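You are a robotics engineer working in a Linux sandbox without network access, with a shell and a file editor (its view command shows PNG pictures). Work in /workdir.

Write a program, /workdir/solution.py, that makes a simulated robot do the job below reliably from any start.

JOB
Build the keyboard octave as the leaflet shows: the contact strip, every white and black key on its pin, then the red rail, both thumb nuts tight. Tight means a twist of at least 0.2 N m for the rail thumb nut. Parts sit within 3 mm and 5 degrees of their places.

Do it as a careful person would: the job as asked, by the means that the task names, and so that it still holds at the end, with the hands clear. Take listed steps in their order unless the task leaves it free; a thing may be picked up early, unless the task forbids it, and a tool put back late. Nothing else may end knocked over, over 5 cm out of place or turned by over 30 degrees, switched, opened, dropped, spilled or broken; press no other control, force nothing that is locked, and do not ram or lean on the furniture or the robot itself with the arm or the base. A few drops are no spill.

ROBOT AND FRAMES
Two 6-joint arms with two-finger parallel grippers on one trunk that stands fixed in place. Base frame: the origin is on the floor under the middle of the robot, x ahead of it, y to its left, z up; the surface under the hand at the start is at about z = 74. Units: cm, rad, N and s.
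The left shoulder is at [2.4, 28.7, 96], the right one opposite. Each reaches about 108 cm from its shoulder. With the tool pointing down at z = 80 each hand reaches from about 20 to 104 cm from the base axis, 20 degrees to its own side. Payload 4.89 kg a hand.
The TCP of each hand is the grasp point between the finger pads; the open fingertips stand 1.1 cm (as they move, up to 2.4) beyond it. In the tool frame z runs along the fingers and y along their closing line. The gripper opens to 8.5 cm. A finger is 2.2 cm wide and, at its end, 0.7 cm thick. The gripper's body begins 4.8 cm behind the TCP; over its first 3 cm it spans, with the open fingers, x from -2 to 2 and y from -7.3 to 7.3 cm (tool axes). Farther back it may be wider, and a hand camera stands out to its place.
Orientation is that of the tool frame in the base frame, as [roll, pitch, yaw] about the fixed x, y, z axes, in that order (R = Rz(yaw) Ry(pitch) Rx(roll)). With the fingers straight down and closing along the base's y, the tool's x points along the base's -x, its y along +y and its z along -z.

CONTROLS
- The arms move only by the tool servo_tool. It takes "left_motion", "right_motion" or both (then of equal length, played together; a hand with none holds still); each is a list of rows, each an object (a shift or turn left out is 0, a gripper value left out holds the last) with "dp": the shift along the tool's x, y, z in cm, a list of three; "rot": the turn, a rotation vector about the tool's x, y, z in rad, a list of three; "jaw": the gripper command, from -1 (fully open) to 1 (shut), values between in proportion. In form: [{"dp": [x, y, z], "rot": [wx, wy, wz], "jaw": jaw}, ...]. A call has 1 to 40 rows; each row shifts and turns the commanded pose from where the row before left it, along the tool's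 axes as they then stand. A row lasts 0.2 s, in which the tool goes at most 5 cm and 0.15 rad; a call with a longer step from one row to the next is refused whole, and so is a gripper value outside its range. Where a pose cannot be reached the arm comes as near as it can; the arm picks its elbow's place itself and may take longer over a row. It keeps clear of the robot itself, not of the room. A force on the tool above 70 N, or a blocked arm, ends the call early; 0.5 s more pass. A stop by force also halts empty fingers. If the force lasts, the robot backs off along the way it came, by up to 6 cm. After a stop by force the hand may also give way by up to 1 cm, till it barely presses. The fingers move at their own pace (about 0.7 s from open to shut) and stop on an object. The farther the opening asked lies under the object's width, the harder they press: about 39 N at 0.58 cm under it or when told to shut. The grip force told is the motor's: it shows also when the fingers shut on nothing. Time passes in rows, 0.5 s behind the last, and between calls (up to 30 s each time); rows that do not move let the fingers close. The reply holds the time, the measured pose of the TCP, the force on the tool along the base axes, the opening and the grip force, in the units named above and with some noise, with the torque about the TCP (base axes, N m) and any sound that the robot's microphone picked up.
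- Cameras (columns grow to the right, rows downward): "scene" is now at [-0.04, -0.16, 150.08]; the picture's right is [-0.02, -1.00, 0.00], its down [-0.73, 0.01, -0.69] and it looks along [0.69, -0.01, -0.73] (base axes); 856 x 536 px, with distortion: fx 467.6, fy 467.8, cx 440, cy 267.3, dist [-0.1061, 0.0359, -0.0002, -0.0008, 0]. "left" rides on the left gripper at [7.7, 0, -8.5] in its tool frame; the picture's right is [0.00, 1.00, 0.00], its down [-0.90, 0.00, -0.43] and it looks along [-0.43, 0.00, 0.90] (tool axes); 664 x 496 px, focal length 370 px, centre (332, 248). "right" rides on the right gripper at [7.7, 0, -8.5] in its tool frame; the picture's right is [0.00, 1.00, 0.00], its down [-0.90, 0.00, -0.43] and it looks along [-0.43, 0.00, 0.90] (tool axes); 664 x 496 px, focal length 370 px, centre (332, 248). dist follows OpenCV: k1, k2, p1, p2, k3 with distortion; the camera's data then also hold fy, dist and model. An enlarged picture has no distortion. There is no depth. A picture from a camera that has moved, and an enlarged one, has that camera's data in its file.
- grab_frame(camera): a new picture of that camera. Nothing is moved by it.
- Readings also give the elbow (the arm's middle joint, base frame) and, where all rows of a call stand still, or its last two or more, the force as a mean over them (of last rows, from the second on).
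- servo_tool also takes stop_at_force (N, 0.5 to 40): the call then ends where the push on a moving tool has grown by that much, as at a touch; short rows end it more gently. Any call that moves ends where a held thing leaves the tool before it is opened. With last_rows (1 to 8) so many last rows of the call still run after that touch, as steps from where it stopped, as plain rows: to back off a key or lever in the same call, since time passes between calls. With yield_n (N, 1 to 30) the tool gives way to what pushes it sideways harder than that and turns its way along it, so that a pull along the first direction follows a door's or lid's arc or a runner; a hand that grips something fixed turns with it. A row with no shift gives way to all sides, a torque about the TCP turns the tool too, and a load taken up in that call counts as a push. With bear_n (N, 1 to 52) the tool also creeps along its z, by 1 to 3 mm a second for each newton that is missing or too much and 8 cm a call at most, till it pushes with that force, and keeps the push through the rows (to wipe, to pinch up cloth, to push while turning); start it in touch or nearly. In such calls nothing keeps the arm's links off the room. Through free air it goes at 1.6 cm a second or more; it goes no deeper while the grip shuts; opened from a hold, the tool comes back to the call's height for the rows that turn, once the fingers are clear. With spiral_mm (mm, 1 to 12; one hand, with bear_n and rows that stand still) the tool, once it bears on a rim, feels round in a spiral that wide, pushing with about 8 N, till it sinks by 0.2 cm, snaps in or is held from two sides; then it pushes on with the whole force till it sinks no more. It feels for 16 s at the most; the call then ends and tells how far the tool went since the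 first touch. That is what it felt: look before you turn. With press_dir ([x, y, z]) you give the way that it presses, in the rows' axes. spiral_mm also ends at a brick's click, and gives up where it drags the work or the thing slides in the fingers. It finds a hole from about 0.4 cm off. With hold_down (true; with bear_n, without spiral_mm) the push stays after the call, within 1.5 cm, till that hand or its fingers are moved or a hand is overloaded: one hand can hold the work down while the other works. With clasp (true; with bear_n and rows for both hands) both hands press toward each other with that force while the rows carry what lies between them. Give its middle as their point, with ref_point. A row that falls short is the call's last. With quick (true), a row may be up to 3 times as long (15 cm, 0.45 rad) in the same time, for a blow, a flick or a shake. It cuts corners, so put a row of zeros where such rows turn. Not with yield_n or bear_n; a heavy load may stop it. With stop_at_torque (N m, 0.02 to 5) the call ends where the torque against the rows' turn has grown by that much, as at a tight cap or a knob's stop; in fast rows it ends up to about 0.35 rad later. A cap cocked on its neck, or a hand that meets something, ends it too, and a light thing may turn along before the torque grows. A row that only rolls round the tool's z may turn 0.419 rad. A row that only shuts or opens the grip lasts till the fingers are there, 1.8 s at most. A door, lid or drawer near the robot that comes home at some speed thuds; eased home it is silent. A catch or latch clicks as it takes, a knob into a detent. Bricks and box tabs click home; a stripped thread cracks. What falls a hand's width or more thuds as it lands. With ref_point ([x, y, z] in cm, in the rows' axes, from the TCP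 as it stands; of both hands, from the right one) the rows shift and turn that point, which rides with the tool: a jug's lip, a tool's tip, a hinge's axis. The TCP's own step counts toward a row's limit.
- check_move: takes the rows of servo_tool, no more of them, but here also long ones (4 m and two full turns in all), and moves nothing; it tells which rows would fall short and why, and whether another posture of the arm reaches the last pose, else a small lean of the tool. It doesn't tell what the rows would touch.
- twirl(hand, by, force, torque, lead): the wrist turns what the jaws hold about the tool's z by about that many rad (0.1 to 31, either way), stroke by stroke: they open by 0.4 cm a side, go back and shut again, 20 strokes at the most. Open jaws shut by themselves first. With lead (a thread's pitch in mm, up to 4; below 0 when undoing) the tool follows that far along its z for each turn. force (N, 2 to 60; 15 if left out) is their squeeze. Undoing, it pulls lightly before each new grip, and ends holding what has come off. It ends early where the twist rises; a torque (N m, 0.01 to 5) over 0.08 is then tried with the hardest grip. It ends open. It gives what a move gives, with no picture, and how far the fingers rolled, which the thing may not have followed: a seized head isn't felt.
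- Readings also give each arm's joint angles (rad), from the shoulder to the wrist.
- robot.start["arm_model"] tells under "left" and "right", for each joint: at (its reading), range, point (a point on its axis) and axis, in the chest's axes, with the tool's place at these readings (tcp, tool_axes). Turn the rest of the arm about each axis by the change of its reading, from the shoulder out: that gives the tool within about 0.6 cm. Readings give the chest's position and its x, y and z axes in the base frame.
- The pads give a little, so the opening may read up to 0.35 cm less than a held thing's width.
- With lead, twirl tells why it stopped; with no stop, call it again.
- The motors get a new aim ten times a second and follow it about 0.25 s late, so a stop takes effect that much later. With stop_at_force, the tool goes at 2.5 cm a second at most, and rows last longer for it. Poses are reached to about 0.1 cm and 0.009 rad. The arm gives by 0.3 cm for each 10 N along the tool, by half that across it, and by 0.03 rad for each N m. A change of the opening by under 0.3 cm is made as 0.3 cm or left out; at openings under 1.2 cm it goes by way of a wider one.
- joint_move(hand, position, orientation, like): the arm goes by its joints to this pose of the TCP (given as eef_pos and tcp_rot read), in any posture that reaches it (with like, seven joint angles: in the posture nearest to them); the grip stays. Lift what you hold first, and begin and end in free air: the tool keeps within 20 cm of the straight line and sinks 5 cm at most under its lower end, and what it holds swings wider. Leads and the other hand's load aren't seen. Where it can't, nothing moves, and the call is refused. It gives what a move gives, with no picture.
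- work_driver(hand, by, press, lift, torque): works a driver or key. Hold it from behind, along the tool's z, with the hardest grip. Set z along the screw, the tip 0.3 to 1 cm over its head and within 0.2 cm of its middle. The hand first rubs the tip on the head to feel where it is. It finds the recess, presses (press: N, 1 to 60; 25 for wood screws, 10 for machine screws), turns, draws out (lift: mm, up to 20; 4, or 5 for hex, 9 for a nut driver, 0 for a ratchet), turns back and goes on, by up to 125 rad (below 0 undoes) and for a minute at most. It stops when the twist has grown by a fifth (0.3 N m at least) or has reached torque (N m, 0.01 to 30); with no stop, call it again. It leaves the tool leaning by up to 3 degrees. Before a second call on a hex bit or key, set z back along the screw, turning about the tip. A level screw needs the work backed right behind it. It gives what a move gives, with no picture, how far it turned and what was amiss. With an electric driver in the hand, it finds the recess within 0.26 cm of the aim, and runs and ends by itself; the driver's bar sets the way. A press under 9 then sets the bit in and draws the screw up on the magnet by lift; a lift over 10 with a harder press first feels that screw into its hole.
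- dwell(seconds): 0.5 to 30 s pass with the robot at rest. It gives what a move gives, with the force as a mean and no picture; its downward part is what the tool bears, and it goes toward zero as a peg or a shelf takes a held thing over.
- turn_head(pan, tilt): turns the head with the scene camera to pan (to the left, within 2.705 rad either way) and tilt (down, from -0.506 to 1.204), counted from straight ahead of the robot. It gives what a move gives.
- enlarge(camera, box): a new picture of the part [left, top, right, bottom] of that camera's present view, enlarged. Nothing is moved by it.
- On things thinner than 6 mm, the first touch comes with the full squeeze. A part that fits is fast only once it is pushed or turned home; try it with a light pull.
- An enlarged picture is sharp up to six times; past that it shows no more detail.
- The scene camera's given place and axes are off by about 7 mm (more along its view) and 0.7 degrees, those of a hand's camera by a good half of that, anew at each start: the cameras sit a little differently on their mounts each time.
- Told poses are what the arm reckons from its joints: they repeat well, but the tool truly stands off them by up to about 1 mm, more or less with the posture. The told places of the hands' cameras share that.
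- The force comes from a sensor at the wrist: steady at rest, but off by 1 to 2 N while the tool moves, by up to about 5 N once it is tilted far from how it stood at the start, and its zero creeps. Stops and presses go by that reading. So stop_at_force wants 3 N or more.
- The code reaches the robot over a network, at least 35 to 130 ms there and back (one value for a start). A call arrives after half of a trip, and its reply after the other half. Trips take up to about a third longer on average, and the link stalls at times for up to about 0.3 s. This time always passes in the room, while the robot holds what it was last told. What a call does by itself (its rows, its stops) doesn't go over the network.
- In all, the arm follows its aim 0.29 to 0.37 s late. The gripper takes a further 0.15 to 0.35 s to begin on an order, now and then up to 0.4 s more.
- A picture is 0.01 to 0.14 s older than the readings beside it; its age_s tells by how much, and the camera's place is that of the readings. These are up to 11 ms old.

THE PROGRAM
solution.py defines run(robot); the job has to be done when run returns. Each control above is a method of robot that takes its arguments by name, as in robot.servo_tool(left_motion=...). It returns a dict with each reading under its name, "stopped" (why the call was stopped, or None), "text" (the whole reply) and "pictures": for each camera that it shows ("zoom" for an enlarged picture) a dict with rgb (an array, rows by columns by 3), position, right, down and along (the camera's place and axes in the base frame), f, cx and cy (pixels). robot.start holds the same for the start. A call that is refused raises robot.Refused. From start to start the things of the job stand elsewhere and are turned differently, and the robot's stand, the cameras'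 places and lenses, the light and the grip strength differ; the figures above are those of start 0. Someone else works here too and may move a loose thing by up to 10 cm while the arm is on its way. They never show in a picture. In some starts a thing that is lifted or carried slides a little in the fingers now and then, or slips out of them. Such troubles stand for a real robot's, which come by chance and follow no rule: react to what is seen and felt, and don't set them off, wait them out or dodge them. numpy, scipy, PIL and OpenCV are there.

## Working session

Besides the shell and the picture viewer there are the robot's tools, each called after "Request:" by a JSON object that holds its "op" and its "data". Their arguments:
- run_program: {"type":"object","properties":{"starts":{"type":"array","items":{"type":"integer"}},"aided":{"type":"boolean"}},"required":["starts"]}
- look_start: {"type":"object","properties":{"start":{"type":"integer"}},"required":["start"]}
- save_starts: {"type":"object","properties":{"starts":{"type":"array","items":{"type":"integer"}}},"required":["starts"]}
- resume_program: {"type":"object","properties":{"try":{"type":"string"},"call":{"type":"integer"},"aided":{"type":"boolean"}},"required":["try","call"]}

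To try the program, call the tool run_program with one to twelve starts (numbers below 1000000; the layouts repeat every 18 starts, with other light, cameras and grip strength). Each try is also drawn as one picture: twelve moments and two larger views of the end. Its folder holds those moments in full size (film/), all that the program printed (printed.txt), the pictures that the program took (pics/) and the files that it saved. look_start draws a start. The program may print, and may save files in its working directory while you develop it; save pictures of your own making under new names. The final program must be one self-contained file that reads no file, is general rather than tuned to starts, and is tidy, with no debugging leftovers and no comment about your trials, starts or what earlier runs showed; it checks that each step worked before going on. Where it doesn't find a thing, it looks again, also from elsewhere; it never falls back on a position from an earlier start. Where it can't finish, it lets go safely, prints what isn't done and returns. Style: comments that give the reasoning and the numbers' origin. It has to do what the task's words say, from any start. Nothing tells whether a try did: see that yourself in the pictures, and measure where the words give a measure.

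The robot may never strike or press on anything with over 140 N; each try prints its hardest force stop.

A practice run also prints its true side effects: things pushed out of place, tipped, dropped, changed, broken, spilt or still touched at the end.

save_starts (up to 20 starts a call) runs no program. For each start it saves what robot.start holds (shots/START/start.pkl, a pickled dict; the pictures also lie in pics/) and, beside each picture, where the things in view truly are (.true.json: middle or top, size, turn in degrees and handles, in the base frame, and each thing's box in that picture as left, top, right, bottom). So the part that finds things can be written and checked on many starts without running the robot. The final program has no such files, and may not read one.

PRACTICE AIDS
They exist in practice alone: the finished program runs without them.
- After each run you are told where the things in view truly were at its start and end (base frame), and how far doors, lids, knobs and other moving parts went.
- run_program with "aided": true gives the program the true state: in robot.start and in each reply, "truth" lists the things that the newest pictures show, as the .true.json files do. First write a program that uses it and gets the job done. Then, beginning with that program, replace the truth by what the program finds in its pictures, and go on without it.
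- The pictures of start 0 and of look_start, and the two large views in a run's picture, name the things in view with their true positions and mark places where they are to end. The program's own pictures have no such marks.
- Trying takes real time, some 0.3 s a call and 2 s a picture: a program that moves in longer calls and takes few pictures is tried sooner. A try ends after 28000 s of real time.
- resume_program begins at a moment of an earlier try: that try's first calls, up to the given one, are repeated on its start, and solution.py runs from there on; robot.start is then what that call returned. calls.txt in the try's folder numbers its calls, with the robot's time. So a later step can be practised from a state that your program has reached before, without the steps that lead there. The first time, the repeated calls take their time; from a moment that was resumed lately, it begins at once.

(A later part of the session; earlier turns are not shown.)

```bash
cd /workdir; cat src/45_find.py src/50_bench.py
```

```text
@dataclass(eq=False)
class Family:
    """Parts of one colour and size. hue turns red, green and blue into a number
    that ramp spans from the surroundings' value to the parts' own; each probe is
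    an (x, y) on a part followed by one beside it. Parts are gripped at one of the
    stations along them (the best first), with the fingertips depth below their top.
    symmetry is how many turns about the vertical leave a part the same."""
    name: str
    shapes: tuple
    hue: callable
    ramp: tuple
    probes: list
    stations: tuple = (0,)
    depth: float = 0.75
    symmetry: int = 1

    def likeness(self, colours):
        return np.clip((self.hue(*np.moveaxis(colours, -1, 0)) - self.ramp[0]) / np.diff(self.ramp)[0], 0, 1)


def bar_probes(stations, beside, end):
    return ([(x, 0, x, side * beside) for x in stations for side in (-1, 1)]
            + [(side * (end - 0.8), 0, side * (end + 1.8), 0) for side in (-1, 1, -1, 1)])


# Counted from the mat, log colours are about: white (1.05, 0.75, 0.5), wood (0.8, 0.4, 0.05),
# black (-0.7, -1, -1.2), green (-0.4, 0, -0.6), red (0.7, -0.7, -1) and brass (0.6, 0, -0.9).
WHITES = Family("white key", (RIGHT_NOTCHED, TWICE_NOTCHED, LEFT_NOTCHED),
                lambda r, g, b: np.minimum(b - 1.5 * np.maximum(r - b - 0.55, 0), r - 0.3), (0.05, 0.3),
                bar_probes(range(-6, 7, 2), 2.6, 7.5), stations=(1, -0.6, 2.6, 4.2, -5))
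BLACKS = Family("black key", (BLACK_KEY,), lambda r, g, b: -np.maximum(r - 0.2, b + 0.3), (0.1, 0.5),
                bar_probes(range(-4, 5, 2), 2.6, 5.05), stations=(0, -1.6, 1, -3.2, 4))
STRIPS = Family("contact strip", (STRIP,), lambda r, g, b: g - 0.6 * r - 0.4 * b, (0.05, 0.2),
                [(side * 8.8, y, side * x, 4 * y) for side in (-1, 1) for x in (8.8, 11) for y in (-0.5, 0.5)],
                stations=(0, 2, -2), depth=0.55, symmetry=2)
RAILS = Family("rail", (RAIL,), lambda r, g, b: r - g, (0.45, 0.7), bar_probes(range(-8, 9, 4), 2.3, 11),
               stations=(0, 1.2, -1.2, 3, -3, 5, -5, 7, -7), symmetry=2)
NUTS = Family("thumb nut", (NUT,), lambda r, g, b: np.minimum(g - b, r - g + 0.3), (0.45, 0.7),
              [(0.7 * x, 0.7 * y, 2.4 * x, 2.4 * y) for x, y, _ in circle(0, 0, 0, 1, 8)], depth=1.1, symmetry=8)
# The chassis' plate mirrors the room, bright or dark; it shows as a rectangle that is not blue.
PLATES = Family("chassis", (CHASSIS,), lambda r, g, b: np.maximum(abs(g - r), abs(b - g)), (0.08, 0.18),
                [(7 * side, y, 9.5 * side, y) for side in (-1, 1) for y in (-7, -2.5, 2.5, 7)]
                + [(x, 10.5 * side, x, 12.5 * side) for side in (-1, 1) for x in (-6, -3, 0, 3)])


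@dataclass(eq=False)
class Part(Body):
    family: Family

    @property
    def axis(self):
        """A pose in the part's middle that has its heading and pitch, but no roll."""
        return rigid(self.middle, (0, 0, heading(self.pose))) @ rot_y(-np.arcsin(self.pose[2, 0]))

    @property
    def roll(self):
        return np.arctan2(self.pose[2, 1], self.pose[2, 2])

    @property
    def quarter(self):
        """Which of its long faces is up: 0 for the top, else in quarter turns from there."""
        return round(self.roll / (np.pi / 2))


CELL = 0.25     # of the maps that pictures are turned into


def map_points(area, height, cell=CELL):
    """Points of a level grid over area = (x from, x to, y from, y to)."""
    x, y = np.meshgrid(np.arange(*area[:2], cell), np.arange(*area[2:], cell))
    return np.dstack([x, y, np.full(x.shape, height)])


def proposals(view, family, area, height):
    """Level poses at which the family's probes answer well, as (answer, pose), the best first."""
    points, coarse = map_points(area, height), map_points(area, height, 4 * CELL)
    size = points.shape[1::-1]
    seen = view.sees(coarse.reshape(-1, 3)).reshape(coarse.shape[:2])
    seen = cv2.resize(seen.astype(np.float32), size) > 0.5
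    hue = cv2.GaussianBlur(family.likeness(view.colours(view.project(points))), (0, 0), 0.8)
    margin = int(14 / CELL)
    hue = np.pad(np.where(seen, hue, 0.3), margin, constant_values=0.3)    # hidden: no verdict
    probes = np.reshape(family.probes, (-1, 2, 2))
    best, best_yaw = np.zeros(seen.shape, np.float32), np.zeros(seen.shape)
    for yaw in [0] if family is NUTS else np.radians(np.arange(0, 180, 4)):
        cells = np.rint(probes @ rot_z(yaw)[:2, :2].T / CELL).astype(int) + margin
        answer = 0
        for pair in cells:
            on, beside = (hue[j:j + size[1], i:i + size[0]] for i, j in pair)
            answer = answer + on - beside
        answer = cv2.blur(answer / len(cells), (3, 3)) * seen
        best_yaw[answer > best] = yaw
        best = np.maximum(best, answer)
    found = []
    while best.max() > 0.3 and len(found) < 20:
        # A sure answer is a plateau; take its middle.
        _, patches = cv2.connectedComponents((best > best.max() - 0.02).astype(np.uint8))
        patch = patches == patches.flat[best.argmax()]
        cell = np.argwhere(patch)[norm(points[patch] - points[patch].mean(0), axis=1).argmin()]
        pose = rigid(points[tuple(cell)], (0, 0, best_yaw[tuple(cell)]))
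        found.append((best.max(), pose))
        local = abs(carry(inv(pose), points))
        best[patch | ((local[..., 0] < family.shapes[0].radius + 1) & (local[..., 1] < 1.8))] = 0
    return found


def evidence(views, body, others=()):
    """How well the pictures bear a body out: a sum over its edges for comparing
    guesses, and the share of its rim that lies on an edge."""
    total, backed, rim = 0.0, 0.0, 0.0
    for line in outlines(views, [body], others):
        offset, weight = line.offsets(1.5)
        clear = np.minimum(line.contrast[:, 2:-2].max(1) / STRONG, 1) * (weight > 0) * np.exp(-(offset / 1.5) ** 2)
        # Rims and holes have to show; a crease between two faces may be too faint.
        total += line.length @ np.where(line.is_rim | line.is_mark, clear - 0.3, 0.5 * clear - 0.05)
        backed += (line.length * line.is_rim) @ (clear > 0.25)
        rim += line.length @ line.is_rim
    return total, backed / max(rim, 30)


def pocket_evidence(view, key, others):
    """A white key's head is hollow underneath, which tells its bottom from its top:
    the pocket is 0.1 to 0.2 darker than the tail, the top of the head is not."""
    pocket, tail = (carry(key.pose, box(x, (-0.3, 0.3), [0])) for x in ((-6, -5, -4), (-2, -1, 0)))
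    facing = unit(view.pose[:3, 3] - pocket[0]) @ -key.pose[:3, 2]
    if facing < 0.15 or not view.sees(np.r_[pocket, tail], others).all():
        return 0.0
    darker = np.diff(view.colours(view.project(np.array([pocket, tail]))).mean((1, 2)))[0]
    return 100 * np.clip(darker / 0.05 - 1, -1, 1)


def meeting_point(eyes, points):
    """The point nearest to the lines of sight from the eyes through the points."""
    across = [np.eye(3) - np.outer(ray, ray) for ray in unit(np.subtract(points, eyes))]
    return np.linalg.solve(sum(across), sum(a @ eye for a, eye in zip(across, eyes)))


def triangulate(views, part, others, span, likeness):
    """Match the part to each view by itself, then put it where the lines of sight meet."""
    ends, turn = [], part.family is not NUTS
    for view in views:
        seen = Body(part.shape, part.pose)
        snap([view], seen, level_motions(seen.pose, *span[:2], span[2] * turn), others, likeness)
        fit([view], {seen: looseness(seen.pose, 1, 0.3, 0.1 if turn else 0.001, 0.02)}, others, reaches=(3, 2, 2))
        ends.append(carry(seen.pose, part.shape.middle + [(-3, 0, 0), (3, 0, 0)]))
    back, front = (meeting_point([view.pose[:3, 3] for view in views], points) for points in zip(*ends))
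    pose = rigid(turn=np.cross(part.pose[:3, 0], unit(front - back)) * turn) @ part.pose
    part.pose = rigid((back + front) / 2 - carry(pose, part.shape.middle)) @ pose
    fit(views, {part: [1, 1, 1, 0.15, 0.1, 0.1]}, others)


def identify(views, family, shapes, axis, others):
    """The kind and pose that best explain two views near a rough axis, or None.
    A wide search over the four faces comes first, then a narrow one over finer rolls."""
    is_key, merits = family.symmetry == 1, {}
    for rolls, span, likeness in ((4, (2, 1.5, 0.25), family.likeness), (12, (0.9, 0.8, 0.06), None)):
        turns = box([0], (0, np.pi), np.arange(rolls) * 2 * np.pi / rolls) if is_key else np.zeros((1, 3))
        for shape, (_, yaw, roll) in itertools.product(shapes, turns):
            part = Part(shape, axis @ rot_z(yaw) @ rot_x(roll) @ rigid(-shape.middle), family)
            triangulate(views, part, others, span, likeness)
            # Any three long edges look much alike, and a key seldom rests on an edge.
            merits[part] = evidence(views, part, others)[0] * (1 - 0.2 * np.sin(2 * part.roll) ** 2)
            if family is WHITES:
                merits[part] += sum(pocket_evidence(view, part, others) for view in views)
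            if any(other.shape in family.shapes and norm(other.middle - part.middle) < 0.8 for other in others):
                merits[part] = -np.inf      # it has settled on a part that is known already
        best = max(merits, key=merits.get)
        axis = best.axis
    return best if merits[best] > 0 and evidence(views, best, others)[1] > 0.6 else None


def blueness(colours):
    """1 where the hue is the mat's, in light or shadow."""
    return (abs(np.diff(colours)) < 0.13).all(-1).astype(np.uint8)


def find_mat(view, area, height):
    """The middle of the blue mat, which parts may cut into several patches."""
    blue = blueness(view.colours(view.project(map_points(area, height))))
    patches = cv2.findContours(cv2.erode(blue, np.ones((5, 5))), cv2.RETR_EXTERNAL, cv2.CHAIN_APPROX_NONE)[0]
    patches = [patch for patch in patches if cv2.contourArea(patch) * CELL ** 2 > 150]
    if not patches:
        raise Trouble("the mat is not in view")
    return np.array(cv2.minAreaRect(np.vstack(patches))[0]) * CELL + area[::2]


def find_chassis(view, shape, area, height):
    """The chassis, standing at that height; a rectangle alone leaves open which way round."""
    guesses = [Body(shape, pose @ rot_z(yaw))
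               for _, pose in proposals(view, PLATES, area, height)[:3] for yaw in (0, np.pi)]
    for guess in guesses:
        snap([view], guess, level_motions(guess.pose, 2, 2, 0.1))
        fit([view], {guess: looseness(guess.pose, 1, 0.01, 0.1, 0.001)}, reaches=(3, 2, 2))
    best = max(guesses, key=lambda guess: evidence([view], guess)[0], default=None)
    if best is None or evidence([view], best)[1] < 0.55:
        raise Trouble("the chassis is not in view")
    return best


def calibrate(views, chassis):
    """Find a hand camera's mount and the chassis together, from several views."""
    mount, corners = views[0].mount, CHASSIS.solids[0]
    mount.pose, apparent = np.eye(4), []
    for view in views:
        # The errors of two cameras add up to as much as 2.5 cm, also in distance.
        guesses = [Body(CHASSIS, raised(chassis.pose, height)) for height in (-1, 0, 1)]
        for guess in guesses:
            snap([view], guess, level_motions(guess.pose, 2.5, 2.5, 0.04))
            snap([view], guess, level_motions(guess.pose, 0.6, 0.6, 0.02))
            fit([view], {guess: [1, 1, 1, 0.02, 0.02, 0.05]}, reaches=(6, 4, 3, 2, 2))
        best = max(guesses, key=lambda guess: evidence([view], guess)[0])
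        apparent.append(carry(inv(view.pose) @ best.pose, corners))
    slack = {chassis: np.array([1, 1, 0.1, 0.0003, 0.0003, 0.05]), mount: np.array([0.4] * 3 + [0.007] * 3)}

    def misses(change):
        seen = [carry(inv(view.told @ shifted(mount.pose, change[6:])) @ shifted(chassis.pose, change[:6]), corners)
                for view in views]
        return np.r_[np.ravel(np.subtract(seen, apparent)) / 0.15, change / np.concatenate(list(slack.values()))]

    for body, change in zip(slack, np.split(least_squares(misses, np.zeros(12), loss="soft_l1").x, 2)):
        body.pose = shifted(body.pose, change)
    fit(views, slack, reaches=(4, 3, 2, 2, 2, 2))
    if min(evidence([view], chassis)[1] for view in views) < 0.77:
        raise Trouble("a hand camera's views of the chassis do not agree")


def apparent(view, work, others):
    """Where one view shows the chassis, its own errors and all; None if not near its place."""
    seen = Body(work.shape, work.pose)
    snap([view], seen, level_motions(seen.pose, 0.6, 0.6, 0.02), others)
    fit([view], {seen: (0.3, 0.3, 0.3, 0.003, 0.003, 0.01)}, others, (4, 3, 2, 2, 1.5))
    return seen.pose if evidence([view], seen, others)[1] > 0.6 else None


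def find_in_fingers(views, part, tool, grip, others):
    """The pose of a held part. The pads keep it square, but it may slide or tip between them."""
    slip = difference(tool, part.pose @ grip.pose) * (1, 0, 1, 0, 1, 0)
    kept, slid = (Body(part.shape, shifted(tool, slip) @ inv(grip.pose)) for _ in range(2))
    x, y, z = grip.pose[:3, :3].T       # the tool's axes in the part's
    wide = box(np.linspace(-1.5, 1.5, 21), np.linspace(-1.2, 1.2, 17), np.linspace(-0.3, 0.3, 25))
    near = box(np.linspace(-0.3, 0.3, 7), np.linspace(-0.2, 0.2, 9), np.linspace(-0.3, 0.3, 7))
    snap(views, slid, np.c_[wide[:, :2] @ [x, z], wide[:, 2:] * y], others)
    for guess in (kept, slid):
        snap(views, guess, np.c_[near @ [x, y, z], 0 * near], others)
        fit(views, {guess: np.r_[0.3, 0.3, 0.3, np.where(abs(y) > 0.7, 0.02, 0.005)]}, others, (4, 3, 2, 2, 1.5))
    best = slid if evidence(views, slid, others)[0] > 1.05 * evidence(views, kept, others)[0] + 10 else kept
    if evidence(views, best, others)[1] < 0.5:
        raise Trouble(f"the {part.family.name} in the hand does not look right")
    return best.pose
# ----------------------------------------------------------------------------
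# The bench: what lies where, and where each part belongs.
# ----------------------------------------------------------------------------

TABLE_Z = 74.0                  # as stated for the surface under the hands
BOARD_THICKNESS = 1.05
# These four are in the frame of the mat, which covers all but a rim of a wooden board.
MAT = Shape([box((-16.6, 16.6), (-38.6, 38.6), (-0.05, 0))], spacing=1.0)
BOARD = Shape([box((-17, 17), (-39, 39), (-BOARD_THICKNESS, 0))], spacing=0.5)
TABLE = Shape([box((-60, 60), (-90, 90), (-20, -BOARD_THICKNESS))], spacing=200)
BACKDROP = Shape([box((27.5, 60), (-60, 25), (-BOARD_THICKNESS, 28))], spacing=200)     # kept free for the leaflet


@dataclass(eq=False)
class Seat:
    """A part's place in the chassis' frame. entry is how far above it the part
    meets the tips of its pins, drop how much of that it may slide down by itself.
    proud is how far above its seated shape a finger then meets it."""
    name: str
    family: Family
    shape: Shape
    pose: np.ndarray
    entry: float
    drop: float
    proud: float = 0.0


def key_seat(name, family, shape, pin, hole):
    return Seat(name, family, shape, rigid((PIN_X - hole, pin * PIN_PITCH, 1.0)), 1.8, 1.1)


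# The leaflet's order. As on any keyboard C and F are notched on the right, E and B on the left.
SEATS = ([Seat("contact strip", STRIPS, STRIP, rigid((1.7, 0, 0), (0, 0, np.pi / 2)), 1.55, 0.7, 0.55)]    # proud: its domes
         + [key_seat("white key " + note, WHITES, WHITES.shapes[kind], 6 - 2 * i, 6.5)
            for i, (note, kind) in enumerate(zip("CDEFGAB", (0, 1, 2, 0, 1, 1, 2)))]
         + [key_seat(f"black key {note} sharp", BLACKS, BLACK_KEY, pin, 4.05)
            for note, pin in zip("CDFGA", (5, 3, -1, -3, -5))]
         + [Seat("rail", RAILS, RAIL, rigid((PIN_X, 0, 2.85), (0, 0, np.pi / 2)), 2.25, 1.0)]
         # A nut slides onto its stud until 0.6 above the rail, where the thread begins.
         + [Seat(side + " thumb nut", NUTS, NUT, rigid((PIN_X, sign * STUD_Y, 3.75)), 1.35, 0.9, 0.65)
            for side, sign in (("left", 1), ("right", -1))])
STEPS = (STRIPS, WHITES, BLACKS, RAILS, NUTS)


@lru_cache(maxsize=2)
def built_shape(seats):
    """The chassis together with the parts in these seats."""
    return Shape(CHASSIS.solids + [carry(seat.pose, solid) for seat in seats for solid in seat.shape.solids],
                 [(carry(seat.pose, ring), side) for seat in seats for ring, side in seat.shape.marks], spacing=0.4)


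class Bench:
    def __init__(self, chassis, mat):
        self.chassis, self.mat = chassis, mat
        self.loose = []                     # parts that lie about
        self.filled, self.tight = [], []    # seats that hold their part, and those whose nut is tight

    def in_seat(self, seat):
        return Body(seat.shape, self.chassis.pose @ seat.pose)

    def open_seats(self, family):
        return [seat for seat in SEATS if seat.family is family and seat not in self.filled]

    def missing(self, family):
        return len(self.open_seats(family)) - sum(part.family is family for part in self.loose)

    def assembly(self):
        return [self.chassis, *map(self.in_seat, self.filled)]

    def work(self):
        return Body(built_shape(tuple(self.filled)), self.chassis.pose)

    def things(self, without=None):
        return [Body(BOARD, self.mat.pose), *self.assembly(), *(part for part in self.loose if part is not without)]

    def obstacles(self, without=None):
        return [Body(TABLE, self.mat.pose), Body(BACKDROP, self.mat.pose), *self.things(without)]

    def known(self, family):
        """What a newly seen part of the family cannot be."""
        return self.loose + [self.in_seat(seat) for seat in self.filled if seat.family is family]

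    def is_over_chassis(self, point):
        return (abs(carry(inv(self.chassis.pose), point)[:2]) < CHASSIS.corners.max(0)[:2]).all()

    def area(self):
        """Where parts may lie: the board, and the table within 14 cm of it up to the leaflet."""
        x, y = self.mat.pose[:2, 3]
        return x - 31, x + 27, y - 53, y + 53

    def explains(self, view, point, bodies):
        """Whether the line of sight through a point passes close by one of the bodies."""
        ray = view.pose[:3, 3] - point
        points = point + np.outer(np.arange(-2, 2.1, 0.25), ray / ray[2])
        return any(body.shape.gap(carry(inv(body.pose), points)).min() < 0.4 for body in bodies)

    def add(self, part):
        """Put a part on the map, or into the seat that it is found to sit in."""
        for seat in self.open_seats(part.family):
            offsets = carry(part.pose, part.shape.corners)[:, None] - carry(self.in_seat(seat).pose, seat.shape.corners)
            if seat.shape is part.shape and norm(offsets, axis=2).min(1).max() < 0.3:
                return self.filled.append(seat)
        if not self.is_over_chassis(part.middle):
            self.lay(part)
        self.loose.append(part)

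    def lay(self, part):
        """The surface under a part tells its height and tilt more exactly than two views do."""
        axis, square = part.axis, part.quarter * np.pi / 2
        pitch = np.arcsin(axis[2, 0])
        part.pose = (axis @ rot_y(pitch if abs(pitch) < 0.03 else 0)
                     @ rot_x(square if abs(part.roll - square) < 0.15 else part.roll) @ rigid(-part.shape.middle))
        points = carry(inv(self.mat.pose) @ part.pose, part.shape.hull)
        on_board = (abs(points[:, :2]) < BOARD.corners.max(0)[:2] - 0.2).all(1)
        sunk = (-BOARD_THICKNESS * ~on_board - points[:, 2]).max()
        if part.family in (STRIPS, RAILS) and sunk < -0.6:
            sunk += BOARD_THICKNESS         # these two are laid out on sticks as thick as the board
        if abs(sunk) < 0.5:
            part.pose = raised(part.pose, sunk)
```

```bash
cd /workdir; cat src/55_grips.py
```

```text
# ----------------------------------------------------------------------------
# Grips. All that a shape allows are listed once, the plainest first; a plan is
# the first of them that is in reach and clear of everything, at both ends.
# ----------------------------------------------------------------------------

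APPROACH = 5.0      # the hand comes in straight from this far, after a last look


@dataclass(eq=False)
class Grip:
    pose: np.ndarray    # of the tool in the part's frame, with the fingers shut on it
    width: float
    quarter: int        # which face of the part the hand comes from
    cost: float


@lru_cache(maxsize=None)
def grips(family, shape, quarter):
    """Ways to hold a shape from above while the given face is up. Leaning about the
    closing line keeps the pads flat on the part, and gains reach: 6 cm at 15 degrees."""
    lying = rot_x(quarter * np.pi / 2) @ rigid(-shape.middle)
    # A black key's taper is so slight that the pads meet it at its full size.
    solids = [box(*zip(solid.min(0), solid.max(0))) for solid in shape.solids] if family is BLACKS else shape.solids
    points = carry(lying, Shape(solids, spacing=0.1).points)
    aims = [(rigid((station, 0, 0)) @ rot_z(spin), 0.3 * rank) for rank, station in enumerate(family.stations)
            for spin in np.arange(0, 6.2, 2 * np.pi / max(family.symmetry, 2))]
    if family is BLACKS and quarter % 2:
        # Close behind the board no finger fits beside such a key, but its raised part fits the jaws lengthwise.
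        aims += [(rigid((-1, -quarter * out, 0)) @ rot_z(spin), 3 + out)
                 for out in np.arange(1.2, 2.8, 0.05) for spin in (np.pi / 2, -np.pi / 2)]
    found = []
    for (aim, cost), lean, deeper in itertools.product(aims, np.arange(-5, 6) * 0.15, (0, 0.2, -0.15)):
        tool = aim @ rot_y(lean) @ DOWN
        x, y, z = carry(inv(tool), points).T
        if (abs(x) < 0.9).any():
            tip = z[abs(x) < 1.1].min() + (family.depth + deeper) / np.cos(lean)
            if quarter:     # the pads' lower corners stay above what the key lies on
                tip = min(tip, (points[:, 2].max() - 0.15 - 1.1 * abs(np.sin(lean))) / np.cos(lean))
            # The width has to be the same if the pads land 0.2 farther either way.
            sure, maybe = (y[(abs(x) < half) & (z < tip - 0.1)] for half in (0.9, 1.3))
            if len(sure) and np.ptp(maybe) - 0.25 < np.ptp(sure) < FULL_OPEN - 0.7:
                width = np.ptp(sure)
                pose = inv(lying) @ tool @ rigid((0, sure.min() + width / 2, tip - tip_reach(width)))
                found.append(Grip(pose, width, quarter, cost + 3 * abs(lean) + 6 * lean ** 2 + 4 * abs(deeper)))
    return sorted(found, key=lambda grip: grip.cost)


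@dataclass(eq=False)
class Pick:
    """A grip on a lying part. With a slant the hand comes in a little askew,
    and the part, being light, rolls square to the pads as they shut."""
    arm: Arm
    part: Part
    grip: Grip
    slant: float
    play: float         # between each open pad and the part

    @property
    def opening(self):
        return min(self.grip.width + 2 * self.play, FULL_OPEN)

    @property
    def pose(self):
        pads = rigid((0, 0, tip_reach(self.grip.width) - 0.3))
        return self.part.pose @ self.grip.pose @ pads @ rot_x(self.slant) @ inv(pads)

    def reachable(self):
        pose = self.pose
        return self.arm.reaches(pose) and self.arm.reaches(backed_off(pose, APPROACH), raised(pose, 3), spare=0.3)

    def clear_of(self, obstacles):
        """The fingers need more room while they go down than where they only close."""
        hands = [hand_at(self.pose, self.opening), hand_at(self.pose, self.grip.width)]
        return clear(hands, obstacles, 0.08) and clear([hand_at(backed_off(self.pose, 0.3), self.opening)],
                                                       [self.part, *obstacles], 0.2)


def picks(arms, part, most_slant):
    """The picks that are in reach, the plainest first."""
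    options = []
    for arm, grip in itertools.product(arms, grips(part.family, part.shape, part.quarter)):
        far = norm(part.middle - arm.shoulder) / 30
        options += [(grip.cost + far + 8 * abs(slant) + (play < 0.5), Pick(arm, part, grip, slant, play))
                    for slant in np.arange(-5, 6) * 0.12 if abs(slant) <= min(most_slant, 0.9 / grip.width)
                    for play in (0.6, 0.35)]
    return (pick for _, pick in sorted(options, key=lambda option: option[0]) if pick.reachable())


NUT_OPENING = 3.6   # lets the pads pass round a nut's corners
RELEASE = 0.25      # each pad opens this far in the seat, where the next key is close by


def release_height(bench, seat, tool, width):
    """The lowest height above its seat at which the fingers can let go of a part, or None."""
    for height in np.arange(0, seat.drop + 0.01, 0.1):
        hands = [hand_at(raised(tool, height), width + 2 * play) for play in (0, RELEASE)]
        if clear(hands, bench.obstacles(), 0.07):
            return height
    return None


def seating(bench, arm, grip, seat):
    """The way round (a pose in the chassis' frame) in which a part so held can go in, or None."""
    options = []
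    for turn in np.arange(seat.family.symmetry) * 2 * np.pi / seat.family.symmetry:
        tool = bench.chassis.pose @ seat.pose @ rot_z(turn) @ grip.pose
        # From the robot's side the camera looks along a key to its hole, and sees the chassis beyond.
        # Nor is a white key pressed home at its head, which overhangs the bar.
        sees_hole = tool[0, 0] < 0.3 and grip.pose[0, 3] > -4 or seat.family is RAILS
        if sees_hole and arm.reaches(tool, raised(tool, seat.entry + 2.5)):
            options.append((tool[0, 0], turn, tool))
    for _, turn, tool in sorted(options, key=lambda option: option[0]):
        if release_height(bench, seat, tool, grip.width) is not None:
            return seat.pose @ rot_z(turn)
    return None


def direct_plan(bench, arms, part):
    """A pick, a seat and the way round for a part that can go straight in, or None."""
    if part.quarter:
        return None
    seats = [seat for seat in bench.open_seats(part.family) if seat.shape is part.shape]
    seats.sort(key=lambda seat: norm(bench.in_seat(seat).middle - part.middle))
    obstacles, ways = bench.obstacles(part), lru_cache(maxsize=None)(seating)
    for pick in picks(arms, part, 0.12):
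        seat = next((seat for seat in seats if ways(bench, pick.arm, pick.grip, seat) is not None), None)
        if seat and pick.clear_of(obstacles):
            return pick, seat, ways(bench, pick.arm, pick.grip, seat)
    return None


def free_spots(bench, overview, part, quarter):
    """Poses of a part on bare mat with room for the fingers, the handiest first:
    near the front, where both arms reach, and pointing the way it will go in."""
    lying = rot_x(quarter * np.pi / 2) @ rigid(-part.shape.middle)
    lying = raised(lying, -carry(lying, part.shape.corners)[:, 2].min())
    grid = box(np.arange(-12, 13, 2), np.arange(-34, 35, 2), np.arange(-3, 5) * np.pi / 4)
    cost = np.hypot(grid[:, 0] + 9, (grid[:, 1] + bench.mat.pose[1, 3]) / 2) / 6 + abs(grid[:, 2])
    room = box(np.linspace(-1, 1, 21) * (part.shape.radius + 0.5), np.linspace(-2.6, 2.6, 9), [0])
    things = [thing for thing in bench.things(part) if thing.shape is not BOARD]
    for x, y, yaw in grid[cost.argsort()]:
        spot = bench.mat.pose @ rigid((x, y, 0), (0, 0, yaw))
        if (blueness(overview.colours(overview.project(carry(spot, room)[None]))).mean() > 0.93
                and clear([Body(part.shape, spot @ lying)], things, 2.0)):
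            yield spot @ lying


def put_down_plan(bench, overview, arms, arm, part, grip):
    """Where a part so held can be laid, such that the next step with it will work; or None."""
    obstacles = bench.obstacles(part)
    for spot in itertools.islice(free_spots(bench, overview, part, grip.quarter), 300):
        tool = spot @ grip.pose
        if (arm.reaches(tool, backed_off(tool, APPROACH))
                and clear([hand_at(tool, grip.width), hand_at(tool, grip.width + 1)], obstacles, 0.03)
                and (grip.quarter or direct_plan(bench, arms, Part(part.shape, spot, part.family)))):
            return spot
    return None


def handover_plan(bench, overview, arms, part):
    """For a key on its side or back: a pick, the other hand's grip a quarter turn nearer
    its top, and a pose low over the mat where both hands lean 45 degrees to their own side."""
    quarter, obstacles = part.quarter - np.sign(part.quarter), bench.obstacles(part)
    poses = [raised(spot, 4.5) @ rot_x((part.quarter - quarter) * np.pi / 4)
             for spot in itertools.islice(free_spots(bench, overview, part, quarter), 60)]

    @lru_cache(maxsize=None)
    def suiting(arm, grip):
        return {index for index, tool in enumerate(pose @ grip.pose for pose in poses)
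                if tool[1, 2] * arm.side < -0.5 and arm.reaches(tool, backed_off(tool, APPROACH))
                and clear([hand_at(tool, 4)], obstacles, 1.2)}

    @lru_cache(maxsize=None)
    def apart(*both):
        return Body.gap(*(hand_at(grip.pose, grip.width + 1.2) for grip in both)) > 1.5

    seconds = [grip for grip in grips(part.family, part.shape, quarter) if grip.cost < 2]
    for pick in picks(arms, part, 0):
        taker = next(arm for arm in arms if arm is not pick.arm)
        if pick.grip.width < 3 and pick.clear_of(obstacles):
            for second in seconds:
                suited = suiting(pick.arm, pick.grip) & suiting(taker, second)
                if suited and apart(pick.grip, second):
                    return pick, Pick(taker, part, second, 0, 0.6), poses[min(suited)]
    return None


def stroke_plan(bench, arms, seat):
    """The arm, grip and range of headings that turn a nut fastest. A hand that
    has to lean to get there circles about the stud, in shorter and slower strokes."""
    nut, options = bench.in_seat(seat), []
    obstacles = [thing for thing in bench.things() if norm(thing.middle - nut.middle) > 0.1]
    for arm, grip in itertools.product(arms, grips(NUTS, NUT, 0)):
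        lean, middle, half = grip.pose[0, 2], arm.radial(nut.middle), 0.0
        if grip.pose[1, 1] > 0.99 and lean > -0.01:
            while half < 2.6:
                tools = [nut.pose @ rot_z(middle + side * (half + 0.1)) @ grip.pose for side in (-1, 1)]
                if not (arm.reaches(*tools) and clear([hand_at(tool, NUT_OPENING) for tool in tools], obstacles, 0.1)):
                    break
                half += 0.1
            turn = 0.14 if lean > 0.01 else 0.3     # per row; only a pure roll may go faster
            seconds = 4 * half * 0.2 / turn + 4     # there and back, and the jaws' time
            options.append((half / seconds / (1 + 0.2 * grip.cost), arm, grip, middle + half, middle - half, turn))
    speed, *plan = max(options, key=lambda option: option[0])
    if speed == 0:
        raise Trouble(f"the {seat.name} is out of reach")
    return plan
```

```bash
cd /workdir; cat src/60_job.py
```

```text
# ----------------------------------------------------------------------------
# The job
# ----------------------------------------------------------------------------

TIGHT = 0.3         # N m; half as much again as asked, and under the 0.4 at which the pads ride off a nut
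PITCH = 0.1         # of the studs' thread
# Where to aim in turn when a part lands on its pins; a hole finds its pin from about 0.12 off.
NUDGES = ((0, 0), (0, 0), (0, 0.07), (0, -0.07), (0.13, 0), (-0.13, 0))


class Job:
    def __init__(self, robot):
        self.robot = robot
        self.arms = [Arm(robot, "left"), Arm(robot, "right")]
        self.head = Body(None, np.eye(4))       # the head camera's mount
        self.scene = None                       # the head's whole view, for aiming enlargements
        self.bench = None
        self.doubted = []                       # (family, pose) of parts to look at again
        self.grip = None                        # on the part that is being carried

    # ------------------------------------------------------------------ moving

    def park(self, arm):
        if norm(difference(arm.pose, arm.home)) > 1:
            self.go(arm, arm.home, None if arm.load else 0)

    def travel(self, arm, goal, opening=None):
        """Only one hand is over the bench, unless the other holds something out."""
        for other in self.arms:
            if other is not arm and not other.load:
                self.park(other)
        self.go(arm, goal, opening)

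    def go(self, arm, goal, opening):
        """Up, across and down: as low as passes clear, so that what slips out does not fall far."""
        obstacles = self.bench.obstacles() if self.bench else []
        obstacles += [body for other in self.arms if other is not arm
                      for body in other.bodies(other.pose, other.opening)]
        for back, top in itertools.product((0, 12), TABLE_Z + np.array([0, 9, 10.5, 12, 14, 17, 22, 28])):
            # Rising a little toward the robot keeps a stretched arm in reach.
            first, last = (rigid(max(top - pose[2, 3], 0) * np.array([-0.2, 0, 1])) @ pose for pose in (arm.pose, goal))
            way = [first, rigid((-back, 0, 0)) @ first, rigid((-back, 0, 0)) @ last, last]
            poses = [pose for a, b in zip(way, way[1:]) for pose in arm.path(a, b, 2, 0.15)]
            if all(clear(arm.bodies(pose, max(arm.opening, opening or 0)), obstacles, 1.1) for pose in poses):
                break
        else:
            raise Trouble(f"the {arm.name} arm finds no clear way")
        goals = [pose for pose in way if not np.allclose(pose, arm.pose)]
        arm.move(*goals, goal, opening=opening, step=3 if arm.load else 4.5)

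    # ----------------------------------------------------------------- looking

    def zoom(self, points):
        """An enlarged head picture that takes in the points."""
        pixels = self.scene.project(points)
        middle, half = (pixels.max(0) + pixels.min(0)) / 2, np.maximum(np.ptp(pixels, axis=0), self.scene.size / 6) / 2
        corners = np.clip([middle - half, middle + half], 0, self.scene.size)
        reply = self.robot.enlarge(camera="scene", box=[int(n) for n in corners.flat])
        return View(reply["pictures"]["zoom"], self.head, [hand_at(arm.pose, arm.opening) for arm in self.arms])

    def head_view(self, area):
        """A head picture of an area of the table, with both hands out of the way."""
        for arm in self.arms:
            self.park(arm)
        return self.zoom(box(area[:2], area[2:], (TABLE_Z, TABLE_Z + 6)))

    def hand_view(self, arm, target, distance, yaw, asides=(0,), lean=0.0):
        """A hand picture of the target, from the first of these angles aside that has room."""
        obstacles = self.bench.obstacles()
        for aside in asides:
            for pose in arm.viewpoints(target, distance, yaw, aside, lean):
                if clear([hand_at(pose, 0)], obstacles, 1.5):
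                    self.travel(arm, pose, 0)
                    return arm.look()
        return None

    def find_bench(self):
        """Find the mat and the chassis, and true up all three cameras on the chassis."""
        within_reach, top = (45, 115, -62, 62), TABLE_Z + BOARD_THICKNESS
        for pan, tilt in ((0, 0.76), (0.35, 0.85), (-0.35, 0.85), (0, 0.6)):
            self.robot.turn_head(pan=pan, tilt=tilt)
            self.scene = View(self.robot.grab_frame(camera="scene")["pictures"]["scene"], self.head)
            try:
                view = self.head_view(within_reach)
                x, y = find_mat(view, within_reach, top)
                chassis = find_chassis(view, CHASSIS, (x - 17, x + 17, y - 39, y + 39), top + PLATE_THICKNESS)
                self.bench = Bench(chassis, Body(MAT, rigid((x, y, top), (0, 0, heading(chassis.pose)))))
                seen = chassis.pose
                for arm in self.arms:
                    angles = ((0, 0.35, 0), (0, -0.35, 0), (-1.1 * arm.side, 0, 0), (0.5 * arm.side, 0, 0.4))
                    views = [self.hand_view(arm, seen[:3, 3], 29, yaw, [aside], lean) for yaw, aside, lean in angles]
                    calibrate([view for view in views if view], chassis)
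            except Trouble as trouble:
                print("Looking again:", trouble)
                continue
            # What the head saw moves with the chassis.
            correction, mat = chassis.pose @ inv(seen), self.bench.mat
            self.head.pose = inv(view.told) @ correction @ view.pose
            mat.pose = correction @ mat.pose
            snap([view], mat, level_motions(mat.pose, 1, 1, 0.03), [chassis], blueness)
            return
        self.bench = None
        raise Trouble("the chassis was not found")

    def follow_chassis(self, view):
        """The chassis stands loose on the mat. Take its place from a head view if it has plainly moved."""
        chassis, work = self.bench.chassis, self.bench.work()
        with suppress(Trouble):
            found = find_chassis(view, work.shape, self.bench.area(), chassis.pose[2, 3])
            fit([view], {work: looseness(work.pose, 0.3, 0.01, 0.005, 1e-4)}, reaches=(3, 2))
            if evidence([view], found)[0] > 1.25 * evidence([view], work)[0]:
                chassis.pose = found.pose

    def nearest_arm(self, point):
        return min(self.arms, key=lambda arm: norm(point - arm.shoulder))

    def inspect(self, family, spot):
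        """Look at a spot from both sides, and put the part that lies there on the map."""
        bench, arm, views, seen = self.bench, self.nearest_arm(spot[:3, 3]), [], []
        radial = arm.radial(spot[:3, 3])
        yaw = radial if family is NUTS else radial + wrap(2 * (heading(spot) - radial)) / 2
        for side in (arm.side, -arm.side):
            x, y, z = target = spot[:3, 3]
            view = self.hand_view(arm, target, 21 + 0.7 * family.shapes[0].radius, yaw, side * np.array([0.42, 0.25, 0.1]))
            found = [pose for _, pose in (proposals(view, family, (x - 15, x + 15, y - 15, y + 15), z) if view else [])
                     if norm(pose[:3, 3] - target) < 6 and not bench.explains(view, pose[:3, 3], bench.known(family))]
            if view and bench.is_over_chassis(target):
                found = found or [spot]     # among its like, a key does not stand out by colour
            if not found:
                return []
            spot = min(found, key=lambda pose: norm(pose[:3, 3] - target))
            views.append(view), seen.append(spot)
        turn = heading(seen[0]) + wrap(2 * (heading(seen[1]) - heading(seen[0]))) / 4
        axis = rigid((seen[0][:3, 3] + seen[1][:3, 3]) / 2, (0, 0, turn))
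        shapes = [shape for shape in family.shapes if any(seat.shape is shape for seat in bench.open_seats(family))]
        part = identify(views, family, shapes, axis, [thing for thing in bench.things() if thing.gap(Body(shapes[0], axis)) < 4])
        if part:
            bench.add(part)
        return views

    def sweep(self):
        """Hand pictures from straight above that cover the whole bench."""
        x, y, z = self.bench.mat.pose[:3, 3]
        targets = [np.array([x + ahead, y + aside, z]) for aside in (36, 12, -12, -36) for ahead in (-14, 11)]
        views = [self.hand_view(self.nearest_arm(target), target, 38, 0) for target in targets]
        return [view for view in views if view]

    def survey(self, family):
        """Search until the family is complete: where a part was last, then with the head, then with the hands."""
        bench, spots, close_views = self.bench, [], []
        while self.doubted:
            self.inspect(*self.doubted.pop())
        for stage, look in enumerate((lambda: [self.head_view(bench.area())], list, self.sweep, list, list, list)):
            if bench.missing(family) <= 0:
                break
            for view, kind in itertools.product(look(), STEPS):
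                if bench.missing(kind) > 0:
                    spots += [(answer, kind, pose, view)
                              for answer, pose in proposals(view, kind, bench.area(), TABLE_Z + 2.3)]
            # The plate mirrors things, so the chassis is the last place to search.
            chosen, ruled_out = [], bench.assembly() if stage < 4 else []
            for _, kind, pose, view in sorted(spots, key=lambda spot: -spot[0]):
                rivals = [other[:3, 3] for same, other in chosen if same is kind]
                if (len(rivals) < bench.missing(kind) and all(norm(pose[:3, 3] - other) > 2 for other in rivals)
                        and not bench.explains(view, pose[:3, 3], ruled_out + bench.known(kind))):
                    chosen.append((kind, pose))
            for kind, pose in sorted(chosen, key=lambda spot: spot[1][1, 3]):
                close_views += self.inspect(kind, pose)
                spots = [spot for spot in spots if spot[1] is not kind or norm(spot[2][:3, 3] - pose[:3, 3]) > 2]
        if len(close_views) > 20:       # enough of them show the board's edge, which keys lie close to
            snap(close_views, bench.mat, level_motions(bench.mat.pose, 0.9, 0.9, 0.015), bench.loose, blueness)
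            fit(close_views, {bench.mat: looseness(bench.mat.pose, 0.3, 0.01, 0.005, 1e-4)}, bench.loose, (2, 2))
        if bench.missing(family) > 0:
            raise Trouble(f"a {family.name} is nowhere to be seen")

    # ---------------------------------------------------------------- handling

    def doubt(self, part):
        """Take a part off the map, and note where it should have come to lie."""
        bench, (x, y, z) = self.bench, part.middle
        if part in bench.loose:
            bench.loose.remove(part)
        z = TABLE_Z + 2.3 if not bench.is_over_chassis(part.middle) else min(z, bench.chassis.pose[2, 3] + 3.5)
        self.doubted.append((part.family, rigid((x, y, z), (0, 0, heading(part.pose)))))

    def take(self, pick):
        """Make sure that the part is still where it was, and grip it."""
        arm, part, face = pick.arm, pick.part, rot_x(pick.grip.quarter * np.pi / 2)
        self.travel(arm, backed_off(pick.pose, APPROACH), pick.opening)
        others = self.bench.things(part) + [hand_at(other.pose, other.opening) for other in self.arms if other.load]
        view, expected = arm.look(), part.middle
        snap([view], part, level_motions(face, 1.5, 0.5, 0.04), others)
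        fit([view], {part: looseness(face, 0.5, 0.01, 0.05, 0.003)}, others, (4, 3, 2, 2))
        pose = pick.pose
        try:
            if evidence([view], part, others)[1] < 0.55 or norm(part.middle - expected) > 0.8:
                raise Trouble(f"a {part.family.name} is not where it was")
            arm.feel(backed_off(pose, 2.5), pose, force=5, step=0.4)
            if norm(arm.pose[:3, 3] - pose[:3, 3]) > 0.3:
                raise Trouble(f"something is in the way of a {part.family.name}")
            arm.set_jaws(0)
            if not -0.4 < arm.opening - pick.grip.width < 0.25:     # the pads give by up to 0.35
                raise Trouble(f"the fingers missed a {part.family.name}")
        except Trouble:
            if part in self.bench.loose:
                self.doubt(part)
            raise
        if part in self.bench.loose:
            self.bench.loose.remove(part)
        arm.load, arm.held, self.grip = part, inv(pick.grip.pose), pick.grip

    def pick_up(self, pick):
        self.take(pick)
        pick.arm.move(raised(pick.arm.pose, 3), step=1, rest=0)

    def let_go(self, arm, play):
        arm.load = None
        arm.set_jaws(self.grip.width + 2 * play)

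    def put_down(self, arm, overview):
        """Lay the held part on a free spot of the mat."""
        part = arm.load
        spot = put_down_plan(self.bench, overview, self.arms, arm, part, self.grip)
        if spot is None:
            raise Trouble(f"there is no room to lay a {part.family.name} down")
        self.travel(arm, raised(spot, 3) @ inv(arm.held))
        arm.feel(raised(spot, -0.5) @ inv(arm.held), force=4, step=0.2)
        self.let_go(arm, 0.5)
        self.doubt(part)
        arm.move(backed_off(arm.pose, APPROACH), step=1.5, rest=0)

    def turn_over(self, overview, first, second, pose):
        """Pass a key from one hand to the other, which holds it a quarter turn nearer upright."""
        giver = first.arm
        self.pick_up(first)
        self.travel(giver, pose @ inv(giver.held))
        self.take(second)
        giver.load = None
        giver.set_jaws(first.grip.width + 1.2)
        giver.move(backed_off(giver.pose, APPROACH + 2), step=1.5, rest=0)
        self.put_down(second.arm, overview)

    def prepare(self, parts):
        """None of these parts can go straight in: turn one upright, or lay it somewhere handier."""
        view = self.head_view(self.bench.area())
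        for part in parts:
            plan = part.quarter and handover_plan(self.bench, view, self.arms, part)
            if plan:
                return self.turn_over(view, *plan)
            obstacles = self.bench.obstacles(part)
            for pick in itertools.islice((pick for pick in picks(self.arms, part, 0.6) if pick.clear_of(obstacles)), 20):
                if put_down_plan(self.bench, view, self.arms, pick.arm, part, pick.grip) is not None:
                    self.pick_up(pick)
                    return self.put_down(pick.arm, view)
        for part in parts:
            self.doubt(part)
        raise Trouble("no part can be gripped as it lies")

    # -------------------------------------------------------------- assembling

    def measure_load(self, arm):
        """See how the held part stands to the chassis. The hand's camera looks down on it and the
        head's from the front; both are trued up on the chassis first, so that their errors cancel."""
        chassis, work, part = self.bench.chassis, self.bench.work(), arm.load
        close, front = arm.look(), self.zoom(carry(chassis.pose, box((-8, 8), (-12, 12), (0, 8))))
        seen = apparent(close, work, [part])
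        if seen is None:
            raise Trouble("the chassis is not where it was")
        chassis.pose = work.pose = rigid((*seen[:2, 3], chassis.pose[2, 3]), (0, 0, heading(seen)))
        views = []
        for view, seen in ((close, seen), (front, apparent(front, work, [part]))):
            if seen is not None:
                view.mount = Body(None, inv(view.told) @ work.pose @ inv(seen) @ view.pose)
                views.append(view)
        part.pose = find_in_fingers(views, part, arm.pose, self.grip, [work])
        arm.held = inv(arm.pose) @ part.pose

    def insert(self, arm, seat, place):
        """Lower the held part onto its pins, until it is down or the fingers have no more room."""
        bench = self.bench

        def tool(height, nudge=(0, 0)):
            return bench.chassis.pose @ rigid((*nudge, height)) @ place @ inv(arm.held)

        def height():
            """Of the underside's highest corner; a part that lands on a pin may tip in the fingers."""
            return carry(inv(bench.chassis.pose @ place) @ arm.load.pose, seat.shape.corners * (1, 1, 0))[:, 2].max()

        self.travel(arm, tool(seat.entry + 2))
        for nudge in NUDGES:
            self.measure_load(arm)
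            lowest = release_height(bench, seat, tool(0), self.grip.width)
            if lowest is None or not arm.reaches(tool(0), spare=0.3):
                raise Trouble(f"the {seat.name} has slid too far in the fingers")
            # The rows of the second call start from a new reading, which takes out the joints' slack.
            arm.move(tool(seat.entry + 0.4, nudge), step=1)
            stopped = arm.feel(tool(lowest, nudge), force=7, step=0.13)
            if stopped and lowest + 0.3 < height() < seat.entry - 0.4:
                # It is on its pins but binds. The stop has let the hand give way, so go on from there.
                arm.feel(raised(arm.pose, lowest - height()), force=9, step=0.13)
            self.measure_load(arm)
            if height() < seat.drop + 0.25:
                return tool(0)
            arm.move(raised(arm.pose, seat.entry + 0.8 - min(height(), seat.entry)), step=1)
        raise Trouble(f"the {seat.name} does not go onto its pins")

    def press_home(self, arm, seat, tool):
        """Push on the part's top with shut fingers; how far above its place they come to rest."""
        arm.move(raised(tool, seat.family.depth + 2), step=1.5, rest=0)
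        arm.set_jaws(0)
        touched = arm.feel(raised(tool, seat.family.depth - 0.6), force=5, step=0.2)
        height = hand_at(arm.pose, 0).gap(self.bench.in_seat(seat))
        arm.move(raised(arm.pose, 3), step=1.5, rest=0)
        return height if touched and height > -0.3 else np.inf

    def twist(self, arm, axis):
        """The torque on the hand about a vertical axis, in N m."""
        reply = arm.note(self.robot.dwell(seconds=0.5))
        lever = (arm.pose[:3, 3] - axis) / 100
        return reply[arm.name + "_ft_torque"][2] + np.cross(lever, reply[arm.name + "_force"])[2]

    def screw_down(self, seat):
        """Run the nut down in strokes with a light grip, then tighten it slowly with a firm one."""
        arm, grip, start, end, turn = stroke_plan(self.bench, self.arms, seat)
        nut, middle = self.bench.in_seat(seat), (start + end) / 2

        def tool(angle):
            """The hand at a heading about the stud; it sinks with the thread as it turns."""
            return raised(nut.pose, PITCH * (angle - end) / (2 * np.pi)) @ rot_z(angle) @ grip.pose

        def swing(goal, **options):
            now = middle + wrap(heading(inv(nut.pose) @ arm.pose @ inv(grip.pose)) - middle)
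            return arm.play([tool(a) for a in np.linspace(now, goal, int(abs(goal - now) / turn) + 2)[1:]], **options)

        def tighten():
            """The twist is what the wrist bears, less what it reads with the fingers open."""
            idle = self.twist(arm, nut.middle)
            arm.set_jaws(0)
            for angle in np.arange(start, max(start - 1.2, end), -0.08)[1:]:
                swing(angle)
                loaded = self.twist(arm, nut.middle)
                if loaded - idle > TIGHT:
                    break
            arm.set_jaws(NUT_OPENING)
            return loaded - self.twist(arm, nut.middle)

        self.travel(arm, raised(tool(start), 3.5), NUT_OPENING)
        arm.feel(tool(start), force=5, step=0.4)
        # The nut has 6.3 turns to go; fingers that roll round it lose a few more.
        for _ in range(int(11 * 2 * np.pi / (start - end))):
            arm.set_jaws(grip.width - 0.2)
            resisted = swing(end, stop_at_torque=0.12)
            arm.set_jaws(NUT_OPENING)
            swing(start)
            if resisted:
                twist = tighten()
                if twist > TIGHT - 0.05 and self.press_home(arm, seat, arm.pose) < 0.3:
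                    print(f"The {seat.name} is tight at {twist:.2f} N m.")
                    return self.bench.tight.append(seat)
                self.travel(arm, raised(tool(start), 3.5), NUT_OPENING)
                arm.feel(tool(start), force=5, step=0.4)
        raise Trouble(f"the {seat.name} does not get tight")

    def fit_one(self, family):
        """Bring one part of the family into its seat, or one step nearer to it."""
        bench = self.bench
        if bench.missing(family) > 0:
            return self.survey(family)
        parts = sorted((part for part in bench.loose if part.family is family),
                       key=lambda part: norm(part.middle - bench.chassis.middle))
        surplus = [part for part in parts if sum(other.shape is part.shape for other in parts)
                   > sum(seat.shape is part.shape for seat in bench.open_seats(family))]
        for part in surplus:
            self.doubt(part)
        if surplus:
            raise Trouble(f"one {family.name} has been taken for another kind")
        plan = next(filter(None, (direct_plan(bench, self.arms, part) for part in parts)), None)
        if plan is None:
            return self.prepare(parts)
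        pick, seat, place = plan
        arm = pick.arm
        self.pick_up(pick)
        tool = self.insert(arm, seat, place)
        self.let_go(arm, RELEASE)
        if self.press_home(arm, seat, tool) > seat.proud + 0.25:
            self.doubt(pick.part)
            raise Trouble(f"the {seat.name} did not go down")
        bench.filled.append(seat)

    def draw_back(self):
        """Lift both hands off the work, after noting what they no longer hold."""
        for arm in self.arms:
            arm.note(self.robot.dwell(seconds=0.5))
            if arm.load and arm.opening < self.grip.width - 0.5:
                self.doubt(arm.load)
                arm.load = None
            if not arm.load and 0.5 < arm.opening < FULL_OPEN - 1:
                arm.set_jaws(arm.opening + 0.6)
            if arm.pose[2, 3] < TABLE_Z + 13:
                arm.play(arm.route([raised(arm.pose, 3)], 1, 0.1))

    def recover(self):
        """Get both hands empty, and make sure of the chassis."""
        self.draw_back()
        if self.bench:
            view = self.head_view(self.bench.area())
            self.follow_chassis(view)
            for arm in self.arms:
                if arm.load:
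                    self.put_down(arm, view)

    def next_step(self):
        """What is to be done next in the leaflet's order, or None."""
        if self.bench is None:
            return self.find_bench
        for seat in SEATS:
            if seat not in self.bench.filled:
                return lambda: self.fit_one(seat.family)
            if seat.family is NUTS and seat not in self.bench.tight:
                return lambda: self.screw_down(seat)
        return None

    def build(self):
        """Work through the leaflet. Give up after twelve steps in a row that add nothing."""
        fruitless, shaken = 0, False
        while fruitless < 12:
            left = self.undone()
            try:
                if shaken:
                    self.recover()
                shaken, step = False, self.next_step()
                if step is None:
                    return
                step()
            except Trouble as trouble:
                print("Setback:", trouble)
                shaken = True
            fruitless = fruitless + 1 if self.undone() == left else 0

    def undone(self):
        filled, tight = (self.bench.filled, self.bench.tight) if self.bench else ((), ())
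        return ([seat.name for seat in SEATS if seat not in filled]
                + ["tightening the " + seat.name for seat in SEATS if seat.family is NUTS and seat not in tight])

    def leave(self):
        """End with the hands empty and clear. What cannot be laid on the mat is set down where it is."""
        with suppress(Trouble):
            if self.undone():
                self.recover()
        for arm in self.arms:
            with suppress(Trouble):
                if arm.load:
                    arm.feel(raised(arm.pose, TABLE_Z - arm.pose[2, 3]), force=4, step=0.4)
                    self.let_go(arm, 0.5)
                    arm.move(raised(arm.pose, 5))
                self.park(arm)


def run(robot):
    job = Job(robot)
    try:
        job.build()
    finally:
        job.leave()
        print("Not done: " + ", ".join(job.undone()) if job.undone() else "The octave is built and both nuts are tight.")
```

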